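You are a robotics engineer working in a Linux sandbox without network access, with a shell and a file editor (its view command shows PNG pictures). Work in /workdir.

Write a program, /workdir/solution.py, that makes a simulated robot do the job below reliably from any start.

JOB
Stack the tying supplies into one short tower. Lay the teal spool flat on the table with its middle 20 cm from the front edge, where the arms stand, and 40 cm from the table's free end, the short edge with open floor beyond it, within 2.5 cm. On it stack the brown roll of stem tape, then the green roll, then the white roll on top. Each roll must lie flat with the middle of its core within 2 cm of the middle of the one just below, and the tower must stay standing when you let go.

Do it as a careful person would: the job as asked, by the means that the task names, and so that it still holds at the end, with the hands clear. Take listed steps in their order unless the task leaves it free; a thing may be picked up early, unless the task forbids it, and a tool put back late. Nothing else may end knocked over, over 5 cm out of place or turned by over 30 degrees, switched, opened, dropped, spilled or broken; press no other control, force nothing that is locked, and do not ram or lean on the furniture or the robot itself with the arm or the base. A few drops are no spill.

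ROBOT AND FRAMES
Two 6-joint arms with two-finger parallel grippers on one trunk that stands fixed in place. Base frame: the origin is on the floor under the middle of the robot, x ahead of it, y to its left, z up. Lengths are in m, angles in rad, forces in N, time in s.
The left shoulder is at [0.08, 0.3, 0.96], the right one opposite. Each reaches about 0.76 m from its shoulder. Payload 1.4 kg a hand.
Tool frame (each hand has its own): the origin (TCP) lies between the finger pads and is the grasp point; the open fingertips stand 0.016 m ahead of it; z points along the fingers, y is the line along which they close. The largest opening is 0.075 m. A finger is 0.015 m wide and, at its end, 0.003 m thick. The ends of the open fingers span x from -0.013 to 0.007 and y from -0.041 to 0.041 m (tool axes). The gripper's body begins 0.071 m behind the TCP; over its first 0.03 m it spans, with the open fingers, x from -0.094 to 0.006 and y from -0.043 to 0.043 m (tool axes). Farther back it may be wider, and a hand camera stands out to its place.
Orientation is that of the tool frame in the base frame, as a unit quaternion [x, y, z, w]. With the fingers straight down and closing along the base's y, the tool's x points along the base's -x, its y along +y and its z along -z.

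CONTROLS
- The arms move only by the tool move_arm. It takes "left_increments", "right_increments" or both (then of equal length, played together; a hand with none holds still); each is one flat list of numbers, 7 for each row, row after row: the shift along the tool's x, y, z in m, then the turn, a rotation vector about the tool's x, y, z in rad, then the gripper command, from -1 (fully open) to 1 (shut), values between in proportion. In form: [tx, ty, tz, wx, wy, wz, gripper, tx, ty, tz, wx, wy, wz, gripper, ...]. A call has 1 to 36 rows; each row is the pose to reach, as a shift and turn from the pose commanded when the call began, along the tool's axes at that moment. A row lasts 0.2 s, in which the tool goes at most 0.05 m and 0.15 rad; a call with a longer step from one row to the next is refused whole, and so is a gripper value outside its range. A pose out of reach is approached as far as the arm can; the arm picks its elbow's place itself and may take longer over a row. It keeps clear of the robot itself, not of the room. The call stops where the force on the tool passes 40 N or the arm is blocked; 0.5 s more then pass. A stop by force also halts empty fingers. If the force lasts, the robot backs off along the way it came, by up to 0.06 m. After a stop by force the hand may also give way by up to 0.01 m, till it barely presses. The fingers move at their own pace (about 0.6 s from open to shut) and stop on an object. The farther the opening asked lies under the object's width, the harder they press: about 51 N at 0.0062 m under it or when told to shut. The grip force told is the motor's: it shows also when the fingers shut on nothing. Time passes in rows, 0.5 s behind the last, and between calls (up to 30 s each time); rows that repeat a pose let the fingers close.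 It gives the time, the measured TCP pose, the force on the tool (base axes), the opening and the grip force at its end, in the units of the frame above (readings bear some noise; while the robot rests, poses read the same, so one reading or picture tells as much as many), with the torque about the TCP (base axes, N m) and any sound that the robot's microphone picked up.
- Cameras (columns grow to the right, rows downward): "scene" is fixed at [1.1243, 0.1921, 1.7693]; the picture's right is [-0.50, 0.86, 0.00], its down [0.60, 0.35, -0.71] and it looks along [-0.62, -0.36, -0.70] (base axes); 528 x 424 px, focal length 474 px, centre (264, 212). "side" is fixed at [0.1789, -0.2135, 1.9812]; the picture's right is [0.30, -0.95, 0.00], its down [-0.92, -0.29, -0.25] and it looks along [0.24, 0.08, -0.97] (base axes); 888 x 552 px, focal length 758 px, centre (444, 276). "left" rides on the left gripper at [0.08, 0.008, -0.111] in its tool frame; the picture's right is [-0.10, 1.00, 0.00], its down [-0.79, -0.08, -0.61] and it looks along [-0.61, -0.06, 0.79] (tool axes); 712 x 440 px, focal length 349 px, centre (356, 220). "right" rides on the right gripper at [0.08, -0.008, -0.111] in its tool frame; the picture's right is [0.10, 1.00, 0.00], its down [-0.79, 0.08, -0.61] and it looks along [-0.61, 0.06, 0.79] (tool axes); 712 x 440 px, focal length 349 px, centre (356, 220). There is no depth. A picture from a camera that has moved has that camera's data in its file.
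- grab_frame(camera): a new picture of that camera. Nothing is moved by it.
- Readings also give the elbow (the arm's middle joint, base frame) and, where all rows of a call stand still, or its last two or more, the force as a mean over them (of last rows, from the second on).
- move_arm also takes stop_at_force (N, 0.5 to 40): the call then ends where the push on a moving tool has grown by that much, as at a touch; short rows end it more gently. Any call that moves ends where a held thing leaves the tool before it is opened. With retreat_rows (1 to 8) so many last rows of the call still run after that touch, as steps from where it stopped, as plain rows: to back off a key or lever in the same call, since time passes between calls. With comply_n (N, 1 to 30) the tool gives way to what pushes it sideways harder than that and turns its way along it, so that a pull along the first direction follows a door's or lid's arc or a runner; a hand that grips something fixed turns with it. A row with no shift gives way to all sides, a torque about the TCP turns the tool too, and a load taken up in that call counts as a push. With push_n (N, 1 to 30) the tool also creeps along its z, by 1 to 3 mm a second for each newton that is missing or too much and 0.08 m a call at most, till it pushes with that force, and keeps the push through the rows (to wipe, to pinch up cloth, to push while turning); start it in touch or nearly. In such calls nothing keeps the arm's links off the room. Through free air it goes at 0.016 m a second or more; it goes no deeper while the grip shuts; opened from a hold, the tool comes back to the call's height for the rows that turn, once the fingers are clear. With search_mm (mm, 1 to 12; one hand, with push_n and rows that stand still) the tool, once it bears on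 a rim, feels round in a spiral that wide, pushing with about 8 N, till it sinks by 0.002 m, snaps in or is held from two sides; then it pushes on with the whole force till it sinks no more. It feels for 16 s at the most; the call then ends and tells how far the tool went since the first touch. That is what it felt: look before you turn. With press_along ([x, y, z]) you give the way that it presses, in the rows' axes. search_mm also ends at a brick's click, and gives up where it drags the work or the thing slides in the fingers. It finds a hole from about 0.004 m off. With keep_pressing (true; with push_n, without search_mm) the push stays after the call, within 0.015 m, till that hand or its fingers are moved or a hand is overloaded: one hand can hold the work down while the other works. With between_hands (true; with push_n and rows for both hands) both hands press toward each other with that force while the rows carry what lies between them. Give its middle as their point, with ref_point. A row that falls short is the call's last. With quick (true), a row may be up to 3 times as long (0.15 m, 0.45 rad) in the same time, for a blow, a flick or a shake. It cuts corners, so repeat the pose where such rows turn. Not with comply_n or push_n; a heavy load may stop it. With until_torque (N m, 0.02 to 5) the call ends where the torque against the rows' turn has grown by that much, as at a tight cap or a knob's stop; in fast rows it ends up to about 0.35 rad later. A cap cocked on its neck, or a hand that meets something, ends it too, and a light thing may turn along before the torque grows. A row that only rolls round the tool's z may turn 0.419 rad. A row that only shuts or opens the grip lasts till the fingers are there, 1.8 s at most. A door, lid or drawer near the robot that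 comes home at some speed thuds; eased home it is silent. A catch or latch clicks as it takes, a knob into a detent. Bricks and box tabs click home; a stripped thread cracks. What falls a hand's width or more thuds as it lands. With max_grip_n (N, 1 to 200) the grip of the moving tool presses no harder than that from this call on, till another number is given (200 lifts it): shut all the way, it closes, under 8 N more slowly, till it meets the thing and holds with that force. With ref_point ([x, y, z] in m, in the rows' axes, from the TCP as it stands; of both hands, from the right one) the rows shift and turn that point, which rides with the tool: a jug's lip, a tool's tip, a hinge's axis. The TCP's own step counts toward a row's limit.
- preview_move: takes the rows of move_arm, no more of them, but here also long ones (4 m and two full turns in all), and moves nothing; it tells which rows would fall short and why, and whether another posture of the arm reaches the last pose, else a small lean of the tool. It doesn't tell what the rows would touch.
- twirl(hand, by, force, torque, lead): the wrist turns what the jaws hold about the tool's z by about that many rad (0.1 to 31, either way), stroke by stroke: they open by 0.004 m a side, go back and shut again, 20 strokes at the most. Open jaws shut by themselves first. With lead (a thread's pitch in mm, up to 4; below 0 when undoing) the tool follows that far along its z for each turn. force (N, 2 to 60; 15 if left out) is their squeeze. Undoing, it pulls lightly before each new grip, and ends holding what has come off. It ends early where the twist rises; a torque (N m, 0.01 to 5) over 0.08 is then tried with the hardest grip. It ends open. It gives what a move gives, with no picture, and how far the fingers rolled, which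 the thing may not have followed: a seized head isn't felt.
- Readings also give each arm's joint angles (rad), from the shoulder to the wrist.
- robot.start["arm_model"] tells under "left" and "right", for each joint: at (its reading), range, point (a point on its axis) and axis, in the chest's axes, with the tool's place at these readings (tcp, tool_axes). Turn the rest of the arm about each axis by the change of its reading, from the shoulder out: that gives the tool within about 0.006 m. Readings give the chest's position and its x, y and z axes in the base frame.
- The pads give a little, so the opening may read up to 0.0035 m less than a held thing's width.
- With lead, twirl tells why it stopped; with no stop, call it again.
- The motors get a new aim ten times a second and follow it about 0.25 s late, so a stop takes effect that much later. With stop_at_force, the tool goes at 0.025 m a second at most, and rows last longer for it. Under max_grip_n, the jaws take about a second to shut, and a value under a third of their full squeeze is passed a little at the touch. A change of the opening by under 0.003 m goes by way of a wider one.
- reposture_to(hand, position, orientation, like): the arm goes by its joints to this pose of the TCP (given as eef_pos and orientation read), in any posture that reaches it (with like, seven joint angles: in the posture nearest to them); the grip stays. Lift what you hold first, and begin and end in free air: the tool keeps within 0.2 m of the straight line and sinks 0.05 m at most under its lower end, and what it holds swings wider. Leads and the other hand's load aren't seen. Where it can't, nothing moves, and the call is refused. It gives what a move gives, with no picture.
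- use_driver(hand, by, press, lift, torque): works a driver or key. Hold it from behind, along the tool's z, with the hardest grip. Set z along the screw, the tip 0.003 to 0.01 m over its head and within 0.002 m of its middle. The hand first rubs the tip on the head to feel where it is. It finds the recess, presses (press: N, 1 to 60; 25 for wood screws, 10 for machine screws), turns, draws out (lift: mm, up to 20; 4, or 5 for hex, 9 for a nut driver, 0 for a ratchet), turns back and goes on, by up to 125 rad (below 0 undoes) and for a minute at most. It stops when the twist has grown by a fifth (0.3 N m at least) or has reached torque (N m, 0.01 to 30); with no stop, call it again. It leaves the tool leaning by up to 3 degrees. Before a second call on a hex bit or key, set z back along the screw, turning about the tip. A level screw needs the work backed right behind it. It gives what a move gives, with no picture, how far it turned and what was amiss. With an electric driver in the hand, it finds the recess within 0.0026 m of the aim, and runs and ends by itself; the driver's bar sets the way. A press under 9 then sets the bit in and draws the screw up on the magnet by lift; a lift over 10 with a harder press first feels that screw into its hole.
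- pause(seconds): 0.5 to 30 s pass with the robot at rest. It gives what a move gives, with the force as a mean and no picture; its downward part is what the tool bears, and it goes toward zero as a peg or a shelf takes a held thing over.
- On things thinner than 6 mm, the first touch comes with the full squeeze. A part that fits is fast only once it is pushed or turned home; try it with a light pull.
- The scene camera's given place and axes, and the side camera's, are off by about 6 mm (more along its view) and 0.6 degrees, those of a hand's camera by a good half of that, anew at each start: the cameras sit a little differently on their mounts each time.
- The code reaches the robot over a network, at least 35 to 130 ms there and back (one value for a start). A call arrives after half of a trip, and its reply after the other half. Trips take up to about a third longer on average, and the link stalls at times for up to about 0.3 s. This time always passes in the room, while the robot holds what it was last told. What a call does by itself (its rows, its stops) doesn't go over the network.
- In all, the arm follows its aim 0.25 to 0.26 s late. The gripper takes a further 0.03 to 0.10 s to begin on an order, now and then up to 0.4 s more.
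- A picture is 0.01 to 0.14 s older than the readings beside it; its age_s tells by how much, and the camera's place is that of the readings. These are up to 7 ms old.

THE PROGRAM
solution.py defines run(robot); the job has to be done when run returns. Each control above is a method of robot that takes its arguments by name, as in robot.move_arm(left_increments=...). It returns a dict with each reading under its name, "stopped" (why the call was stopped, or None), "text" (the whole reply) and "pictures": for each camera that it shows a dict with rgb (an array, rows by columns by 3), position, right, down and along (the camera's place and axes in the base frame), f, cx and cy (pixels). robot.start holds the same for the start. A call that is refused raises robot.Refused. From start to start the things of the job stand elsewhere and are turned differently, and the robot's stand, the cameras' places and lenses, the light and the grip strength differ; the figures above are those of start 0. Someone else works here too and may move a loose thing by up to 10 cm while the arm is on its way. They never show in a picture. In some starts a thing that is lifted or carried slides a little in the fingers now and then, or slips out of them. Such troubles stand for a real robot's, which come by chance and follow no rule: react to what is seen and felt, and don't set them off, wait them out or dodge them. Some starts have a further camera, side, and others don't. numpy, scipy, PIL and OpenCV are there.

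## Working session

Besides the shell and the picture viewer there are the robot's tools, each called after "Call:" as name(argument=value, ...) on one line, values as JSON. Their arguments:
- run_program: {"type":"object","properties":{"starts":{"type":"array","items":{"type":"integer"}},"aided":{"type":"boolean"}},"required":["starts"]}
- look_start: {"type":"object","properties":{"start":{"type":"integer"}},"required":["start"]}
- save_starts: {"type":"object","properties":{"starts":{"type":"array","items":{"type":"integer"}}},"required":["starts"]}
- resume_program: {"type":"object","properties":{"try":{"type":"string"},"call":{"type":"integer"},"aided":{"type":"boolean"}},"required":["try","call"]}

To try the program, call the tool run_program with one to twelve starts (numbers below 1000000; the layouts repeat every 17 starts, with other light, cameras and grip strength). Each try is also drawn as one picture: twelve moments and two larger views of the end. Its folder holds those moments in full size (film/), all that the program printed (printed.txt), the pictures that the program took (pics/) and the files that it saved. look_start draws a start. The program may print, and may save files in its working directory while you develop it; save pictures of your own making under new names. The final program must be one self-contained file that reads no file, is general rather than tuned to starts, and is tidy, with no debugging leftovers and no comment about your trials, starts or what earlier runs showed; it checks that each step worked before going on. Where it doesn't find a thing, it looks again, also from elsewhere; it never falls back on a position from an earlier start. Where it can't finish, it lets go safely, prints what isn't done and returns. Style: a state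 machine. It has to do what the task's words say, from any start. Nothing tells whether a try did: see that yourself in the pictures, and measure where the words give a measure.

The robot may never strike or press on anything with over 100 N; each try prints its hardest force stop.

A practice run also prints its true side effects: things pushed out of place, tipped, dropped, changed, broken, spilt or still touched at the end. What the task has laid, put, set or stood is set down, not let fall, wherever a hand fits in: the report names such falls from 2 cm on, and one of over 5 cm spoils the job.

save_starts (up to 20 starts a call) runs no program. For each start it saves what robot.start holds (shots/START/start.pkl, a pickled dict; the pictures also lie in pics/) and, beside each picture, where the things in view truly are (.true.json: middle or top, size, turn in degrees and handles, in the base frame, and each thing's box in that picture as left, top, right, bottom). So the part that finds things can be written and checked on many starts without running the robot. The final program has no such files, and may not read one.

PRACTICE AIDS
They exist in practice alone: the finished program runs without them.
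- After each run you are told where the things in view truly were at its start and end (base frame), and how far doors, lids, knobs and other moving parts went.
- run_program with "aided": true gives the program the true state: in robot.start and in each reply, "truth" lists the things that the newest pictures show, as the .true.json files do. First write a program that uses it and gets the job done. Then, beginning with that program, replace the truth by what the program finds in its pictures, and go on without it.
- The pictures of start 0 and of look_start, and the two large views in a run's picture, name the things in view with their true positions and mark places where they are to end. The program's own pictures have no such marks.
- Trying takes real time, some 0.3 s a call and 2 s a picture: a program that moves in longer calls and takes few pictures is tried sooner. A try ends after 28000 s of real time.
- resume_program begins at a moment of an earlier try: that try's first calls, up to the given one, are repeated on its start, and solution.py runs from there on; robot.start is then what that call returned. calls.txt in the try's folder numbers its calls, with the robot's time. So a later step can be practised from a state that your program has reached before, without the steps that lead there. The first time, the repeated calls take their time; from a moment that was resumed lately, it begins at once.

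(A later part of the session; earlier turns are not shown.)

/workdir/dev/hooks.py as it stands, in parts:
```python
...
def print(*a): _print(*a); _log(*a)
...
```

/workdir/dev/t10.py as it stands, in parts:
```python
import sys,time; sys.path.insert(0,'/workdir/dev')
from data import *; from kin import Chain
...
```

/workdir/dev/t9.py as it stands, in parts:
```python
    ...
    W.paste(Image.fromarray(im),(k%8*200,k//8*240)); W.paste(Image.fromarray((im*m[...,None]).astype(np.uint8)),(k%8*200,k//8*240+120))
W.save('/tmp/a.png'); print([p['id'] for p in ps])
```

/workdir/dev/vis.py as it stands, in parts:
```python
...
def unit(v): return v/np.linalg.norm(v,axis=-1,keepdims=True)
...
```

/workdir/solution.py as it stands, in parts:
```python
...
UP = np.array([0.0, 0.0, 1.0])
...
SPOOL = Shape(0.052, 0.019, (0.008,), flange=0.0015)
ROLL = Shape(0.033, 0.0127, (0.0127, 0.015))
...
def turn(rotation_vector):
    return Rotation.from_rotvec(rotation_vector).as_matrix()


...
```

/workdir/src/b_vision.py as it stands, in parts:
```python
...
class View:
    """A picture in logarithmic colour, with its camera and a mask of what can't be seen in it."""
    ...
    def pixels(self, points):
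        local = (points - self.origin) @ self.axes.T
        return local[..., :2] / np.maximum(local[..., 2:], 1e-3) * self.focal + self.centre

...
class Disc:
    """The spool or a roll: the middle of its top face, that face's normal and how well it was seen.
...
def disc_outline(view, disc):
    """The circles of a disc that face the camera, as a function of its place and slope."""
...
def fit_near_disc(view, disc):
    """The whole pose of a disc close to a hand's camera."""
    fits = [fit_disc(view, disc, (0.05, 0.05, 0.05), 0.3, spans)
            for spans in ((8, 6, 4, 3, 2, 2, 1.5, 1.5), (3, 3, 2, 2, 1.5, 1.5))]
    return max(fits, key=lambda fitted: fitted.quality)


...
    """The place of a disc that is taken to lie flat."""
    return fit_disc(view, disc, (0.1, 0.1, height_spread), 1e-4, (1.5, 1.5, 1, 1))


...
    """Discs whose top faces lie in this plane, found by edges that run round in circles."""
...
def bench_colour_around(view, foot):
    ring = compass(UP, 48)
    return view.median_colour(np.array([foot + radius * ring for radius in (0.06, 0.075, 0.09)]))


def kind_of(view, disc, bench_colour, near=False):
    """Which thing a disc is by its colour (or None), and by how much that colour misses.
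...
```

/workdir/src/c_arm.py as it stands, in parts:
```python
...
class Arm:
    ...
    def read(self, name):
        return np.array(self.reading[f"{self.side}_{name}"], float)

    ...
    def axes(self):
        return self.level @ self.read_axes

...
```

```bash
cd /workdir && cat > dev/rp.py <<'E'
import pickle,sys,numpy as np
from PIL import Image
exec(''.join(open(f'/workdir/src/{f}.py').read() for f in ('a_head','b_vision','c_arm','d_plan','e_job')))
np.set_printoptions(precision=4,suppress=True,linewidth=200)
def load(run): return pickle.load(open(f'/workdir/runs/{run}/dump.pkl','rb'))
def undisc(x): return Disc(**(x|{'shape':ROLL if x['shape'] else SPOOL})) if isinstance(x,dict) else x
def call(D,n):
    name,num,o,ax,mask,args,r=D[1][n]; v=View(D[0][num]); v.origin,v.axes=o,ax
    v.open=np.unpackbits(mask)[:v.open.size].reshape(v.open.shape); v.rgb=D[0][num]['rgb']
    return name,v,[undisc(a) for a in args],undisc(r)
def draw(v,discs,zoom=1,box=None):
    im=cv2.resize((v.rgb*(0.5+0.5*v.open[...,None])).astype(np.uint8),None,fx=zoom,fy=zoom)
    for d,c in zip(discs,[(255,0,0),(255,255,0),(255,0,255),(0,255,255)]*5):
        if d is None: continue
        o,val=disc_outline(v,d)
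        for u in v.pixels(o(val)[0]): cv2.circle(im,tuple(((u+0.5)*zoom).astype(int).tolist()),1,c,-1)
    return im if box is None else im[box[1]*zoom:box[3]*zoom,box[0]*zoom:box[2]*zoom]
E
cat > /tmp/q.py <<'E'
import sys; sys.path.insert(0,'/workdir/dev')
from rp import *
for run,nums in (('007_start102',(16,17,54,55)),('007_start108',(33,34))):
  D=load(run)
  for n in nums:
    view=View(D[0][n])
    for shape in (SPOOL,ROLL):
        for rough in round_things(view, shape, np.array([0.5,0,0.9]) + shape.height * UP, UP, 0.5):
            disc = fit_flat_disc(view, rough)
            kind, miss = kind_of(view, disc, bench_colour_around(view, disc.bottom))
            if disc.quality>0.33 and rough.quality>0.3: print(run,n,shape.radius,disc.top[:2],'rough %.2f fit %.2f'%(rough.quality,disc.quality),kind,round(miss,1))
D=load('007_start108'); name,v,a,r=call(D,55); kind,expected,half,bh=a
sideways = unit(np.cross(UP, v.axes[2]))
roughs=[r for p in np.radians((-4,0,4)) for s in (0.9,1,1.1) for r in round_things(v,SPOOL,v.origin+s*turn(p*sideways)@(expected.top-v.origin),turn(p*sideways)@UP,half)]
print(len(roughs))
for rough in sorted(roughs,key=lambda d:-d.quality)[:10]:
    d=fit_near_disc(v,replace(rough,covered=True)); print(rough.quality,rough.top-expected.top,d.quality,d.top-expected.top,kind_of(v,d,bench_colour_around(v,d.bottom),True))
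Image.fromarray(draw(v,[expected])).save('/tmp/a.png')
E
python3 /tmp/q.py
```

```text
007_start102 16 0.052 [ 0.2798 -0.4317] rough 0.30 fit 0.39 None 6.1
007_start102 16 0.052 [ 0.2708 -0.3341] rough 0.31 fit 0.45 None 6.0
007_start102 16 0.052 [ 0.498  -0.2499] rough 0.31 fit 0.50 None 6.0
007_start102 16 0.052 [ 0.7811 -0.1805] rough 1.07 fit 0.95 spool 3.8
007_start102 16 0.052 [ 0.536  -0.1411] rough 0.35 fit 0.51 None 6.0
007_start102 16 0.052 [ 0.2857 -0.1361] rough 0.39 fit 0.44 None 6.3
007_start102 16 0.052 [ 0.3198 -0.1337] rough 0.30 fit 0.49 None 8.0
007_start102 16 0.052 [ 0.2728 -0.1324] rough 0.47 fit 0.45 None 8.1
007_start102 16 0.052 [ 0.28   -0.0988] rough 0.46 fit 0.57 None 8.9
007_start102 16 0.052 [ 0.2486 -0.0886] rough 0.31 fit 0.46 None 7.9
007_start102 16 0.052 [ 0.5795 -0.0505] rough 0.68 fit 0.59 None 6.4
007_start102 16 0.052 [ 0.5706 -0.0357] rough 1.04 fit 0.77 spool 2.4
007_start102 16 0.052 [ 0.2712 -0.0334] rough 0.35 fit 0.44 None 5.8
007_start102 16 0.052 [ 0.4222 -0.0351] rough 0.36 fit 0.47 None 6.1
007_start102 16 0.052 [ 0.8698 -0.0291] rough 0.37 fit 0.50 None 6.0
007_start102 16 0.052 [ 0.3203 -0.0264] rough 0.34 fit 0.47 None 5.1
007_start102 16 0.052 [ 0.4327 -0.0227] rough 0.35 fit 0.45 None 6.1
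007_start102 16 0.052 [ 0.5781 -0.0154] rough 0.54 fit 0.46 None 4.8
007_start102 16 0.052 [ 0.4202 -0.0119] rough 0.38 fit 0.49 None 6.2
007_start102 16 0.052 [ 0.4355 -0.0088] rough 0.33 fit 0.46 None 6.2
007_start102 16 0.052 [0.8494 0.1965] rough 0.43 fit 0.37 None 9.9
007_start102 16 0.052 [0.8421 0.2162] rough 0.43 fit 0.35 None 8.6
007_start102 16 0.052 [0.9344 0.2363] rough 0.46 fit 0.38 None 8.4
007_start102 16 0.052 [0.843 0.296] rough 0.40 fit 0.39 None 8.9
007_start102 16 0.033 [ 0.1084 -0.2726] rough 0.33 fit 0.51 brown 2.1
007_start102 16 0.033 [ 0.5197 -0.1533] rough 0.98 fit 0.78 white 0.5
007_start102 16 0.033 [ 0.5639 -0.053 ] rough 0.33 fit 0.57 brown 3.6
007_start102 16 0.033 [ 0.5818 -0.0507] rough 0.32 fit 0.57 brown 3.8
007_start102 16 0.033 [ 0.5713 -0.0325] rough 0.91 fit 0.77 brown 1.7
007_start102 16 0.033 [ 0.8791 -0.0288] rough 0.42 fit 0.54 white 4.4
007_start102 16 0.033 [ 0.4151 -0.0113] rough 0.91 fit 0.83 green 1.6
007_start102 16 0.033 [0.9051 0.2403] rough 0.42 fit 0.40 brown 2.2
007_start102 16 0.033 [0.0971 0.2714] rough 0.39 fit 0.56 brown 1.2
007_start102 17 0.052 [ 0.5357 -0.4783] rough 0.30 fit 0.43 spool 3.6
007_start102 17 0.052 [ 0.5925 -0.3282] rough 0.38 fit 0.45 None 6.1
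007_start102 17 0.052 [ 0.6608 -0.2574] rough 0.32 fit 0.45 None 5.5
007_start102 17 0.052 [ 0.7518 -0.2072] rough 1.07 fit 0.80 None 9.9
007_start102 17 0.052 [ 0.5133 -0.1758] rough 0.31 fit 0.44 None 6.0
007_start102 17 0.052 [ 0.5056 -0.1465] rough 0.35 fit 0.39 None 5.8
007_start102 17 0.052 [ 0.5477 -0.0479] rough 0.92 fit 0.62 spool 1.8
007_start102 17 0.052 [ 0.4044 -0.0372] rough 0.35 fit 0.36 None 6.4
007_start102 17 0.052 [ 0.4124 -0.0242] rough 0.35 fit 0.50 None 6.3
007_start102 17 0.052 [ 0.3814 -0.0235] rough 0.35 fit 0.53 None 5.5
007_start102 17 0.052 [ 0.396  -0.0214] rough 0.36 fit 0.47 None 6.3
007_start102 17 0.052 [ 0.2877 -0.0186] rough 0.31 fit 0.43 None 6.0
007_start102 17 0.052 [ 0.3811 -0.008 ] rough 0.38 fit 0.40 None 5.1
007_start102 17 0.052 [ 0.4033 -0.0045] rough 0.41 fit 0.36 None 6.1
007_start102 17 0.033 [ 0.6331 -0.2604] rough 0.32 fit 0.49 green 3.5
007_start102 17 0.033 [ 0.4958 -0.1686] rough 0.94 fit 0.74 white 0.6
007_start102 17 0.033 [ 0.4975 -0.1422] rough 0.32 fit 0.42 brown 2.5
007_start102 17 0.033 [ 0.5409 -0.0594] rough 0.83 fit 0.66 brown 0.9
007_start102 17 0.033 [ 0.5583 -0.0361] rough 0.31 fit 0.54 brown 4.5
007_start102 17 0.033 [ 0.5405 -0.0315] rough 0.32 fit 0.47 brown 3.9
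007_start102 17 0.033 [ 0.3891 -0.0255] rough 0.86 fit 0.83 green 0.5
007_start102 54 0.052 [ 0.2797 -0.4319] rough 0.32 fit 0.33 None 6.1
007_start102 54 0.052 [ 0.2706 -0.3333] rough 0.30 fit 0.41 None 5.9
007_start102 54 0.052 [ 0.4983 -0.25  ] rough 0.31 fit 0.45 None 6.0
007_start102 54 0.052 [ 0.7811 -0.1805] rough 1.07 fit 0.95 spool 3.8
007_start102 54 0.052 [ 0.5404 -0.1534] rough 0.32 fit 0.47 None 6.2
007_start102 54 0.052 [ 0.2854 -0.1361] rough 0.38 fit 0.47 None 6.4
007_start102 54 0.052 [ 0.2726 -0.1318] rough 0.46 fit 0.47 None 8.2
007_start102 54 0.052 [ 0.2799 -0.0989] rough 0.46 fit 0.51 None 8.8
007_start102 54 0.052 [ 0.5733 -0.0397] rough 1.01 fit 0.74 spool 2.6
007_start102 54 0.052 [ 0.272  -0.0314] rough 0.35 fit 0.42 None 5.7
007_start102 54 0.052 [ 0.87   -0.0286] rough 0.38 fit 0.54 None 5.8
007_start102 54 0.052 [ 0.3204 -0.0253] rough 0.34 fit 0.49 None 5.2
007_start102 54 0.052 [0.8421 0.2165] rough 0.43 fit 0.36 None 8.5
007_start102 54 0.052 [0.9379 0.2147] rough 0.41 fit 0.34 None 10.0
007_start102 54 0.052 [0.9346 0.2361] rough 0.47 fit 0.39 None 8.4
007_start102 54 0.052 [0.843  0.2963] rough 0.40 fit 0.37 None 9.1
007_start102 54 0.033 [ 0.109  -0.2726] rough 0.34 fit 0.51 brown 2.1
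007_start102 54 0.033 [ 0.5197 -0.1533] rough 0.98 fit 0.78 white 0.5
007_start102 54 0.033 [ 0.564  -0.0562] rough 0.32 fit 0.54 green 3.4
007_start102 54 0.033 [ 0.5811 -0.0556] rough 0.31 fit 0.56 green 3.9
007_start102 54 0.033 [ 0.5704 -0.0325] rough 0.85 fit 0.64 green 1.1
007_start102 54 0.033 [ 0.8791 -0.0288] rough 0.42 fit 0.55 brown 4.4
007_start102 54 0.033 [0.9045 0.2399] rough 0.41 fit 0.44 brown 2.2
007_start102 54 0.033 [0.096  0.2712] rough 0.40 fit 0.54 brown 1.1
007_start102 54 0.033 [0.1076 0.2807] rough 0.40 fit 0.53 brown 1.5
007_start102 55 0.052 [ 0.5364 -0.4776] rough 0.30 fit 0.45 spool 3.6
007_start102 55 0.052 [ 0.5924 -0.3286] rough 0.38 fit 0.43 None 6.0
007_start102 55 0.052 [ 0.6606 -0.2568] rough 0.32 fit 0.39 None 5.4
007_start102 55 0.052 [ 0.7518 -0.2072] rough 1.07 fit 0.80 None 9.9
007_start102 55 0.052 [ 0.5181 -0.1649] rough 0.30 fit 0.42 None 5.9
007_start102 55 0.052 [ 0.5057 -0.1467] rough 0.35 fit 0.40 None 5.9
007_start102 55 0.052 [ 0.5505 -0.0523] rough 0.92 fit 0.66 spool 2.1
007_start102 55 0.052 [ 0.288  -0.0185] rough 0.31 fit 0.39 None 6.0
007_start102 55 0.033 [ 0.6336 -0.2607] rough 0.32 fit 0.45 green 3.7
007_start102 55 0.033 [ 0.4958 -0.1686] rough 0.95 fit 0.75 white 0.6
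007_start102 55 0.033 [ 0.4971 -0.1423] rough 0.32 fit 0.42 brown 2.6
007_start102 55 0.033 [ 0.5372 -0.0696] rough 0.80 fit 0.55 green 1.2
007_start108 33 0.052 [ 0.4147 -0.3054] rough 0.39 fit 0.52 None 6.2
007_start108 33 0.052 [ 0.357  -0.1603] rough 0.43 fit 0.42 None 6.2
007_start108 33 0.052 [ 0.3558 -0.1242] rough 0.45 fit 0.53 None 9.0
007_start108 33 0.052 [ 0.2868 -0.1031] rough 0.30 fit 0.40 None 9.2
007_start108 33 0.052 [ 0.8775 -0.0809] rough 1.01 fit 0.83 spool 4.0
007_start108 33 0.052 [ 0.6074 -0.0792] rough 0.34 fit 0.51 None 6.0
007_start108 33 0.052 [ 0.4141 -0.0636] rough 0.35 fit 0.50 None 5.3
007_start108 33 0.052 [0.2859 0.0101] rough 0.31 fit 0.48 None 6.4
007_start108 33 0.052 [0.6621 0.039 ] rough 0.67 fit 0.54 None 6.4
007_start108 33 0.052 [0.6596 0.0575] rough 0.92 fit 0.87 spool 2.3
007_start108 33 0.052 [0.6773 0.0636] rough 0.52 fit 0.52 None 4.8
007_start108 33 0.052 [0.9594 0.0667] rough 0.37 fit 0.50 None 6.1
007_start108 33 0.033 [ 0.5874 -0.0853] rough 0.96 fit 0.68 white 0.5
007_start108 33 0.033 [0.6619 0.0636] rough 0.86 fit 0.85 green 0.8
007_start108 33 0.033 [0.9622 0.0639] rough 0.43 fit 0.61 white 4.1
007_start108 33 0.033 [0.0893 0.2673] rough 0.38 fit 0.59 brown 1.2
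007_start108 34 0.052 [ 0.6562 -0.2799] rough 0.32 fit 0.54 spool 4.1
007_start108 34 0.052 [ 0.7337 -0.2014] rough 0.38 fit 0.44 spool 4.1
007_start108 34 0.052 [ 0.7153 -0.1958] rough 0.33 fit 0.47 spool 4.2
007_start108 34 0.052 [ 0.595  -0.1042] rough 0.31 fit 0.53 None 6.0
007_start108 34 0.052 [ 0.863  -0.1019] rough 1.07 fit 0.86 None 9.3
007_start108 34 0.052 [ 0.8796 -0.0749] rough 0.40 fit 0.35 None 4.7
007_start108 34 0.052 [ 0.4155 -0.0041] rough 0.39 fit 0.44 None 6.2
007_start108 34 0.052 [0.6537 0.0514] rough 0.87 fit 0.72 spool 2.0
007_start108 34 0.033 [ 0.6341 -0.3531] rough 0.32 fit 0.44 white 3.7
007_start108 34 0.033 [ 0.5802 -0.0916] rough 0.89 fit 0.75 white 0.7
007_start108 34 0.033 [0.0244 0.012 ] rough 0.31 fit 0.58 brown 3.6
007_start108 34 0.033 [0.6432 0.0368] rough 0.84 fit 0.74 green 0.8
4
0.5214809 [ 0.0527 -0.0285  0.0162] 0.36082474226804123 [ 0.05   -0.0269  0.0164] ('spool', np.float64(3.5263295368182788))
0.34640312 [ 0.0374 -0.0095  0.0254] 0.3645833333333333 [ 0.0406 -0.0074  0.0236] ('spool', np.float64(3.428928624557861))
0.2693101 [ 0.0254 -0.02    0.025 ] 0.42105263157894735 [ 0.0314 -0.0244  0.0194] ('spool', np.float64(3.087052313284473))
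0.2577635 [ 0.0597 -0.0277 -0.0107] 0.47435897435897434 [ 0.0684 -0.0312 -0.0166] (None, np.float64(4.985468532095003))
```

View /tmp/a.png

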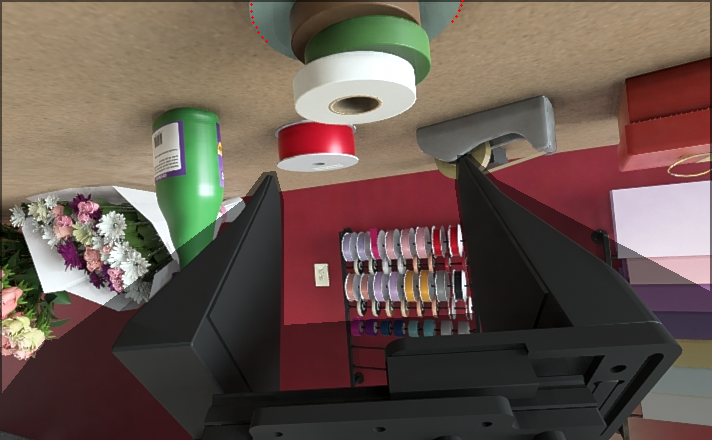

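```bash
cd /workdir && cat build.sh && cat src/a_head.py src/b_vision.py
```

```text
#!/bin/sh
# usage: build.sh [dev [noside]]
cd /workdir
cat src/a_head.py src/b_vision.py src/c_arm.py src/d_plan.py src/e_job.py > solution.py
if [ "$1" = dev ]; then cat dev/hooks.py >> solution.py; if [ "$2" = noside ]; then echo "NO_SIDE = True" >> solution.py; else echo "NO_SIDE = False" >> solution.py; fi; fi
python3 -c "import solution" && wc -l solution.py; rm -rf __pycache__
"""Stack the tying supplies: the teal spool on its spot, then the brown, green and white roll on it.

The program is a state machine (class Job). The fixed cameras tell where the bench's edges and the
things are; the hand cameras guide every touch, since the hands lie somewhat off their readings.
The spool is wider than the gripper, so it is slid with the shut fingertips in its hole. The rolls
are gripped across, carried low and set down.
"""
import re
from copy import copy
from dataclasses import dataclass, replace
from enum import Enum, auto

import cv2
import numpy as np
from scipy import ndimage, sparse
from scipy.sparse.csgraph import dijkstra
from scipy.spatial.transform import Rotation

UP = np.array([0.0, 0.0, 1.0])

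# The job.
FROM_FRONT_EDGE = 0.20
FROM_FREE_END = 0.40
STACK_ORDER = ("brown", "green", "white")
SPOT_AIM, SPOT_LIMIT = 0.012, 0.025        # the spool's distance from its spot: aimed for, allowed
CORE_AIM, CORE_LIMIT = 0.011, 0.020        # a roll's offset from the one below: aimed for, allowed
USUAL_BENCH_HEIGHT = 0.90


@dataclass(frozen=True)
class Shape:
    radius: float
    height: float
    core_radii: tuple
    flange: float = 0.0


SPOOL = Shape(0.052, 0.019, (0.008,), flange=0.0015)
ROLL = Shape(0.033, 0.0127, (0.0127, 0.015))
SHAPES = {"spool": SPOOL, "brown": ROLL, "green": ROLL, "white": ROLL}
NAMES = {"spool": "spool", "brown": "brown roll", "green": "green roll", "white": "white roll"}

# Lightness, red against blue and greenness, as logarithms relative to the bench around the thing.
FACE_TINTS = {"spool": (0.13, -0.39, 0.06), "brown": (-0.37, 0.05, -0.03),
              "green": (-0.35, -0.21, 0.30), "white": (0.43, -0.31, -0.01)}
WALL_TINTS = {"spool": (-0.60, -0.70, 0.17), "brown": (-0.80, 0.21, -0.01),
              "green": (-0.80, -0.09, 0.33), "white": (-0.10, -0.19, -0.01)}


# ---------------------------------------------------------------- geometry

def unit(v):
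    return v / np.linalg.norm(v, axis=-1, keepdims=True)


def flat(v):
    """The horizontal part of a vector."""
    return np.asarray(v, float) * (1.0, 1.0, 0.0)


def apart(a, b):
    """The horizontal distance between points."""
    return np.linalg.norm(flat(np.subtract(a, b)), axis=-1)


def at_height(point, z):
    return flat(point) + z * UP


def heading(angle):
    return np.array([np.cos(angle), np.sin(angle), 0.0])


def apart_from_line(points, start, end):
    """The horizontal distance of points from the straight stretch between start and end."""
    way = flat(end - start)
    share = np.clip((points - start) @ way / max(way @ way, 1e-9), 0.0, 1.0)
    return apart(points, start + share[..., None] * way)


def turn(rotation_vector):
    return Rotation.from_rotvec(rotation_vector).as_matrix()


def turn_onto(a, b):
    """The shortest rotation that takes unit vector a to unit vector b."""
    axis = np.cross(a, b)
    return turn(axis / max(np.linalg.norm(axis), 1e-9) * angle_between(a, b))


def angle_between(a, b):
    return np.arctan2(np.linalg.norm(np.cross(a, b)), a @ b)


def plane_axes(normal):
    first = unit(np.cross((0.0, 1.0, 0.0), normal))
    return first, np.cross(normal, first)


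def compass(normal, count):
    """Unit vectors all round in the plane with this normal."""
    first, second = plane_axes(normal)
    angles = np.linspace(0, 2 * np.pi, count, endpoint=False)[:, None]
    return np.cos(angles) * first + np.sin(angles) * second


def steps(half, step):
    count = int(round(half / step))
    return np.arange(-count, count + 1) * step


def lattice(*axes):
    return np.stack(np.meshgrid(*axes, indexing="ij"), axis=-1)


# ---------------------------------------------------------------- pictures

class View:
    """A picture in logarithmic colour, with its camera and a mask of what can't be seen in it."""

    def __init__(self, picture):
        self.origin = np.array(picture["position"], float)
        self.axes = Rotation.from_matrix([picture["right"], picture["down"], picture["along"]]).as_matrix()
        self.focal = picture["f"]
        self.centre = np.array([picture["cx"], picture["cy"]]) - 0.5
        self.colour = np.log(cv2.GaussianBlur(np.asarray(picture["rgb"], np.float32), (0, 0), 0.7) + 12.0)
        self.open = np.zeros(self.colour.shape[:2], np.uint8)
        self.open[2:-2, 2:-2] = 1

    def pixels(self, points):
        local = (points - self.origin) @ self.axes.T
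        return local[..., :2] / np.maximum(local[..., 2:], 1e-3) * self.focal + self.centre

    def colours(self, pixels):
        return self._lookup(self.colour, pixels, cv2.INTER_LINEAR).reshape(pixels.shape[:-1] + (3,))

    def shows(self, pixels):
        return self._lookup(self.open, pixels, cv2.INTER_NEAREST).reshape(pixels.shape[:-1]) > 0

    @staticmethod
    def _lookup(image, pixels, interpolation):
        table = np.clip(pixels, -1e4, 1e4).reshape(-1, pixels.shape[-2], 2).astype(np.float32)
        return cv2.remap(image, table, None, interpolation)

    def median_colour(self, points):
        pixels = self.pixels(points.reshape(-1, 3))
        shown = self.shows(pixels)
        return np.median(self.colours(pixels)[shown], axis=0) if shown.sum() >= 4 else np.full(3, np.nan)

    def hide(self, points):
        """Mask the convex body with these corners."""
        hull = cv2.convexHull(np.clip(self.pixels(points), -1e4, 1e4).round().astype(np.int32))
        self.open = cv2.fillConvexPoly(self.open.copy(), hull, 0)

    def without(self, discs, margin):
        """The same view with these discs masked."""
        view = copy(self)
        for disc in discs:
            view.hide(disc.corners(margin))
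        return view

    def line_up(self, seen, known):
        """Correct the camera's pose so that a disc seen in the picture lies as it is known to."""
        levelling = turn_onto(seen.normal, known.normal)
        self.origin, self.axes = known.top + levelling @ (self.origin - seen.top), self.axes @ levelling.T

    def trace(self, points, tangents):
        """The pixels of points on an outline, and the outline's normals there."""
        pixels = self.pixels(points)
        along = unit(self.pixels(points + 1e-4 * tangents) - pixels + 1e-12)
        return pixels, along[..., ::-1] * (1, -1)

    def best_shift(self, points, tangents, shifts):
        """Which of these shifts lays an outline on the picture's edges best, and how well."""
        normals = self.trace(points, tangents)[1]
        pixels = self.pixels(points + shifts[:, None])
        contrast = np.linalg.norm(self.colours(pixels + normals) - self.colours(pixels - normals), axis=-1)
        scores = (contrast / (contrast + 0.1) * self.shows(pixels)).mean(axis=1)
        return shifts[scores.argmax()], scores.max()

    def nearest_edges(self, pixels, normals, span):
        """For each pixel, the way along its normal to the likeliest edge, and that edge's contrast."""
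        ways = steps(2 * span + 1, 0.5)
        profile = self.colours(pixels[:, None] + normals[:, None] * ways[:, None])
        contrast = np.linalg.norm(profile[:, 2:] - profile[:, :-2], axis=-1)
        before, here, after, ways = contrast[:, :-2], contrast[:, 1:-1], contrast[:, 2:], ways[2:-2]
        peaks = here * ((here >= before) & (here > after))
        best = np.arange(len(pixels)), (peaks / (peaks + 0.06) * np.exp(-0.5 * (ways / span) ** 2)).argmax(axis=1)
        bend = np.minimum(before[best] - 2 * here[best] + after[best], -1e-6)
        fraction = np.clip(0.25 * (before[best] - after[best]) / bend, -0.25, 0.25)
        return ways[best[1]] + fraction, peaks[best] * self.shows(pixels)

    def fit(self, outline, guess, spread, spans):
        """Move an outline onto the picture's edges.

        outline(values) gives points and tangents; spread says how far each value may stray from
        its guess, and spans how many pixels to search in each round. Returns the values and the
        share of the visible outline that then lies on an edge.
        """
        values, stiffness = np.array(guess, float), np.diag((2.0 / np.asarray(spread, float)) ** 2)
        for span in spans:
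            pixels, normals = self.trace(*outline(values))
            ways, contrast = self.nearest_edges(pixels, normals, span)
            slopes = np.stack([((self.pixels(outline(values + nudge)[0]) - pixels) * normals).sum(axis=1)
                               for nudge in 1e-4 * np.eye(len(values))], axis=1) / 1e-4
            change = np.zeros(len(values))
            for scale in (span, span / 2, span / 3):
                weights = contrast / (contrast + 0.06) / (1 + ((ways - slopes @ change) / scale) ** 2) ** 2
                weighted = slopes.T * weights
                change = np.linalg.solve(weighted @ slopes + stiffness,
                                         weighted @ ways + stiffness @ (guess - values))
            values = values + change
        on_edge = (np.abs(ways - slopes @ change) < 0.8) & (contrast > 0.02)
        return values, on_edge.sum() / max(self.shows(pixels).sum(), 0.4 * len(pixels))


def tint(colour):
    red, green, blue = np.moveaxis(colour, -1, 0)
    return np.stack([(red + green + blue) / 3, red - blue, green - (red + blue) / 2], axis=-1)


# ---------------------------------------------------------------- finding the discs

WELL_SEEN = 0.55                                # the share of an outline that must lie on edges


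@dataclass
class Disc:
    """The spool or a roll: the middle of its top face, that face's normal and how well it was seen.

    Of a covered disc, one with another on or over it, only the near side is looked for.
    """
    shape: Shape
    top: np.ndarray
    normal: np.ndarray
    quality: float = 0.0
    covered: bool = False

    @property
    def bottom(self):
        return self.top - self.shape.height * self.normal

    @property
    def slope(self):
        return angle_between(self.normal, UP)

    def corners(self, margin=0.001):
        rim = compass(self.normal, 24) * (self.shape.radius + margin)
        return np.vstack([self.top + rim + margin * self.normal, self.bottom + rim - margin * self.normal])


def disc_outline(view, disc):
    """The circles of a disc that face the camera, as a function of its place and slope."""
    shape, eye = disc.shape, view.origin - disc.top
    circles = [(shape.radius, 0.0, 72), (shape.radius, shape.height, 72)]
    if not disc.covered:
        circles += [(radius, 0.0, 32) for radius in shape.core_radii]
    if shape.flange and shape.flange * view.focal / np.linalg.norm(eye) > 1.5:
        circles.append((shape.radius, shape.flange, 72))
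    rows = []
    for radius, depth, count in circles:
        angles = np.linspace(0, 2 * np.pi, count, endpoint=False)
        least_facing = 1.5 * radius if depth else -radius if disc.covered else -np.inf
        rows += [(radius, depth, angle) for angle in angles[compass(disc.normal, count) @ eye > least_facing]]
    radii, depths, angles = np.array(rows).T[:, :, None]

    def outline(values):
        normal = unit(np.append(values[3:], 1.0))
        first, second = plane_axes(normal)
        outward = np.cos(angles) * first + np.sin(angles) * second
        return values[:3] + radii * outward - depths * normal, np.cross(normal, outward)

    return outline, np.append(disc.top, disc.normal[:2] / disc.normal[2])


def fit_disc(view, disc, spread, slope_spread, spans):
    outline, guess = disc_outline(view, disc)
    values, quality = view.fit(outline, guess, (*spread, slope_spread, slope_spread), spans)
    return replace(disc, top=values[:3], normal=unit(np.append(values[3:], 1.0)), quality=quality)


def fit_near_disc(view, disc):
    """The whole pose of a disc close to a hand's camera."""
    fits = [fit_disc(view, disc, (0.05, 0.05, 0.05), 0.3, spans)
            for spans in ((8, 6, 4, 3, 2, 2, 1.5, 1.5), (3, 3, 2, 2, 1.5, 1.5))]
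    return max(fits, key=lambda fitted: fitted.quality)


def fit_flat_disc(view, disc, height_spread=1e-4):
    """The place of a disc that is taken to lie flat."""
    return fit_disc(view, disc, (0.1, 0.1, height_spread), 1e-4, (1.5, 1.5, 1, 1))


def circle_kernel(radius, step, width):
    way = steps(radius + 3 * width, step)
    spots = way[None, :] + 1j * way[:, None]
    weights = np.exp(-0.5 * ((np.abs(spots) - radius) / width) ** 2)
    return weights / weights.sum() * np.exp(2j * np.angle(spots))


def round_things(view, shape, middle, normal, half, step=0.0015, width=0.002):
    """Discs whose top faces lie in this plane, found by edges that run round in circles."""
    first, second = plane_axes(normal)
    way = steps(half + shape.radius, step)
    plane = middle + way[None, :, None] * first + way[:, None, None] * second
    pixels = view.pixels(plane)
    image = view.colours(pixels)
    slope = (cv2.Sobel(image, cv2.CV_32F, 1, 0) + 1j * cv2.Sobel(image, cv2.CV_32F, 0, 1)) / 8
    strength = cv2.GaussianBlur((np.abs(slope) ** 2).sum(axis=2), (0, 0), width / step)
    grain = ((slope ** 2).sum(axis=2) * view.shows(pixels) / (strength + 0.02 ** 2)).astype(np.complex64)
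    radii = (shape.radius, np.mean(shape.core_radii)) if shape == ROLL else (shape.radius,)
    score = 1.0
    for radius in radii:
        kernel = circle_kernel(radius, step, width)
        match = cv2.filter2D(grain.real, -1, kernel.real) + cv2.filter2D(grain.imag, -1, kernel.imag)
        score = score * np.maximum(match, 0) ** (1 / len(radii))
    peaks = (score > 0.25) & (score == ndimage.maximum_filter(score, int(0.02 / step)))
    peaks &= np.linalg.norm(plane - middle, axis=2) < half
    return [Disc(shape, top, normal, quality) for top, quality in zip(plane[peaks], score[peaks])]


def bench_colour_around(view, foot):
    ring = compass(UP, 48)
    return view.median_colour(np.array([foot + radius * ring for radius in (0.06, 0.075, 0.09)]))


def kind_of(view, disc, bench_colour, near=False):
    """Which thing a disc is by its colour (or None), and by how much that colour misses.

    From afar the wall is only a pixel or two high; from near, at a slant, the face may glare.
    """
    ring = compass(disc.normal, 48)
    facing = ring[np.argsort(ring @ (disc.top - view.origin))[:16]]
    face = tint(view.median_colour(disc.top + (disc.shape.radius - 0.008) * ring) - bench_colour)
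    wall = tint(view.median_colour((disc.top + disc.bottom) / 2 + disc.shape.radius * facing) - bench_colour)
    face_leeway, wall_leeway = (((0.5, 0.25, 0.2), (0.35, 0.14, 0.07)) if near else
                                ((0.15, 0.08, 0.06), (0.8, 0.25, 0.12)))
    misses = {kind: np.linalg.norm(np.nan_to_num([(face - FACE_TINTS[kind]) / face_leeway,
                                                  (wall - WALL_TINTS[kind]) / wall_leeway], nan=1.5))
              for kind, shape in SHAPES.items() if shape == disc.shape}
    kind = min(misses, key=misses.get)
    return (kind if misses[kind] < 4.5 else None), misses[kind]


def find_far_discs(view, middle, half=0.5):
    """The things that a camera shows from afar, each taken to lie on the bench around middle."""
    found, merits = {}, {}
    for shape in (SPOOL, ROLL):
        for rough in round_things(view, shape, middle + shape.height * UP, UP, half):
            disc = fit_flat_disc(view, rough)
            disc.quality = min(disc.quality, rough.quality)
            kind, miss = kind_of(view, disc, bench_colour_around(view, disc.bottom))
            merit = disc.quality - 0.1 * miss
            if kind and disc.quality > 0.35 and merit > merits.get(kind, 0.15):
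                found[kind], merits[kind] = disc, merit
    return found


def follow_disc(view, disc):
    """A disc close to a hand's camera that may have shifted a little in the picture, or None."""
    outline, values = disc_outline(view, disc)
    shifts = lattice(steps(0.009, 0.00075), steps(0.009, 0.00075), steps(0.009, 0.003)).reshape(-1, 3) @ view.axes
    shift = view.best_shift(*outline(values), shifts)[0]
    fitted = fit_near_disc(view, replace(disc, top=disc.top + shift))
    return fitted if fitted.quality > WELL_SEEN else None


def follow_covered_disc(view, disc):
    """A flat disc of known height within a tower, or None."""
    disc = replace(disc, normal=UP, covered=True)
    outline, values = disc_outline(view, disc)
    shifts = lattice(steps(0.018, 0.001), steps(0.018, 0.001), [0.0]).reshape(-1, 3)
    fitted = fit_flat_disc(view, replace(disc, top=disc.top + view.best_shift(*outline(values), shifts)[0]))
    return fitted if fitted.quality > WELL_SEEN else None


def find_near_disc(view, kind, expected, half, bench_height):
    """A thing within half of where it is expected, in a hand's view of uncertain height and slope, or None."""
    sideways = unit(np.cross(UP, view.axes[2]))
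    camera_slopes = [turn(pitch * sideways) for pitch in np.radians((-4, 0, 4))]
    as_expected = [(slope @ (expected.top - view.origin), slope @ expected.normal) for slope in camera_slopes]
    leaning = [(expected.top - view.origin, unit(UP + steepness * way))
               for steepness in (0.2, 0.4) for way in compass(UP, 8)]
    for planes in (as_expected, leaning) if expected.shape == ROLL and half < 0.1 else (as_expected,):
        roughs = [rough for way, normal in planes for scale in (0.9, 1.0, 1.1)
                  for rough in round_things(view, expected.shape, view.origin + scale * way, normal, half)]
        best, best_merit = None, 0.0
        for rough in sorted(roughs, key=lambda disc: -disc.quality)[:10]:
            disc = fit_near_disc(view, replace(rough, covered=expected.covered))
            around = bench_colour_around(view, disc.top - (expected.top[2] - bench_height) * UP)
            seen_kind, miss = kind_of(view, disc, around, near=True)
            if seen_kind == kind and disc.quality > WELL_SEEN and disc.quality - 0.1 * miss > best_merit:
                best, best_merit = disc, disc.quality - 0.1 * miss
        if best:
            return best
    return None


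# ---------------------------------------------------------------- finding the bench

def like_bench(colours, bench_colour):
    return (np.abs(tint(colours - bench_colour)) < (0.5, 0.2, 0.06)).all(axis=-1)


def find_edge(view, inside, angles, along, reach, least_length):
    """The first long straight border met on going outward over the bench from the point inside.

    Tries the given directions outward; along gives the stretch of the border to examine, to the
    left of that direction. Returns the direction's angle and the distance, or None.
    """
    ways, spacing = np.arange(0.0, reach, 0.002), abs(along[1] - along[0])
    bench_colour = bench_colour_around(view, inside)
    merits = np.zeros((len(angles), len(ways) - 4))
    for row, angle in enumerate(angles):
        points = inside + ways[:, None, None] * heading(angle) + along[:, None] * heading(angle + np.pi / 2)
        pixels = view.pixels(points)
        colours, shown = ndimage.uniform_filter1d(view.colours(pixels), 5, axis=1), view.shows(pixels)
        usable = ndimage.minimum_filter1d(shown[:-4] & shown[4:], 5, axis=1)
        usable &= np.roll(like_bench(colours[:-4], bench_colour), 3, axis=0)
        contrast = np.linalg.norm(colours[4:] - colours[:-4], axis=2)
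        lengthwise = np.linalg.norm(np.gradient(colours[2:-2], axis=1), axis=2) * 0.008 / spacing
        sharp = usable & (contrast == ndimage.maximum_filter1d(contrast, 5, axis=0))
        sharp &= contrast > np.maximum(0.06, 3 * ndimage.uniform_filter(lengthwise, 3))
        count = ndimage.maximum_filter1d(sharp, 3, axis=0).sum(axis=1)
        enough = (count * spacing > least_length) & (count > 0.5 * usable.sum(axis=1))
        merits[row] = enough * (np.minimum(contrast, 0.15) * sharp).sum(axis=1)
    best = merits.max(axis=0)
    peaks = np.flatnonzero((best > 0) & (best == ndimage.maximum_filter1d(best, 5)))
    if not len(peaks):
        return None
    peaks = peaks[ways[peaks] < ways[peaks[0]] + 0.04]
    first = peaks[best[peaks] > 0.6 * best[peaks].max()][0]

    def outline(values):
        tangent = heading(values[0] + np.pi / 2)
        return inside + values[1] * heading(values[0]) + along[:, None] * tangent, np.tile(tangent, (len(along), 1))

    guess = np.array([angles[merits[:, first].argmax()], ways[first + 2]])
    return view.fit(outline, guess, (0.03, 0.005), (1.5, 1, 1))[0]


def bench_ends_at(view, inside, edge, along):
    """Whether the bench's colour is gone for good beyond this border."""
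    axes = [heading(edge[0]), heading(edge[0] + np.pi / 2)]
    bench = view.median_colour(inside + lattice(edge[1] - np.arange(0.01, 0.05, 0.01), along) @ axes)
    pixels = view.pixels(inside + lattice(edge[1] + np.arange(0.01, 0.2, 0.01), along) @ axes)
    alike = (np.abs(tint(view.colours(pixels) - bench)) < (0.2, 0.05, 0.04)).all(axis=-1)
    return alike[view.shows(pixels)].sum() < 0.25 * view.shows(pixels).sum()


def measure_bench(view, foot):
    """How a point on the bench lies to its edges: (forward angle, way to the front, way to the end).

    The way to the free end is measured to the left, so it is negative for an end on the right.
    What the picture doesn't show is NaN.
    """
    front = find_edge(view, foot, np.pi + np.radians(steps(15, 0.5)), np.arange(-0.1, 0.45, 0.005), 0.45, 0.15)
    if front is None:
        return np.full(3, np.nan)
    forward, to_front = front[0] - np.pi, front[1]
    for side in (1, -1):
        stretch = -side * (np.arange(0.01, 0.35, 0.004) - to_front)
        end = find_edge(view, foot, forward + side * np.pi / 2 + np.radians(steps(2, 0.5)), stretch, 0.7, 0.08)
        if end is not None and bench_ends_at(view, foot, end, stretch):
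            return np.array([forward, to_front, side * end[1]])
    return np.array([forward, to_front, np.nan])
```

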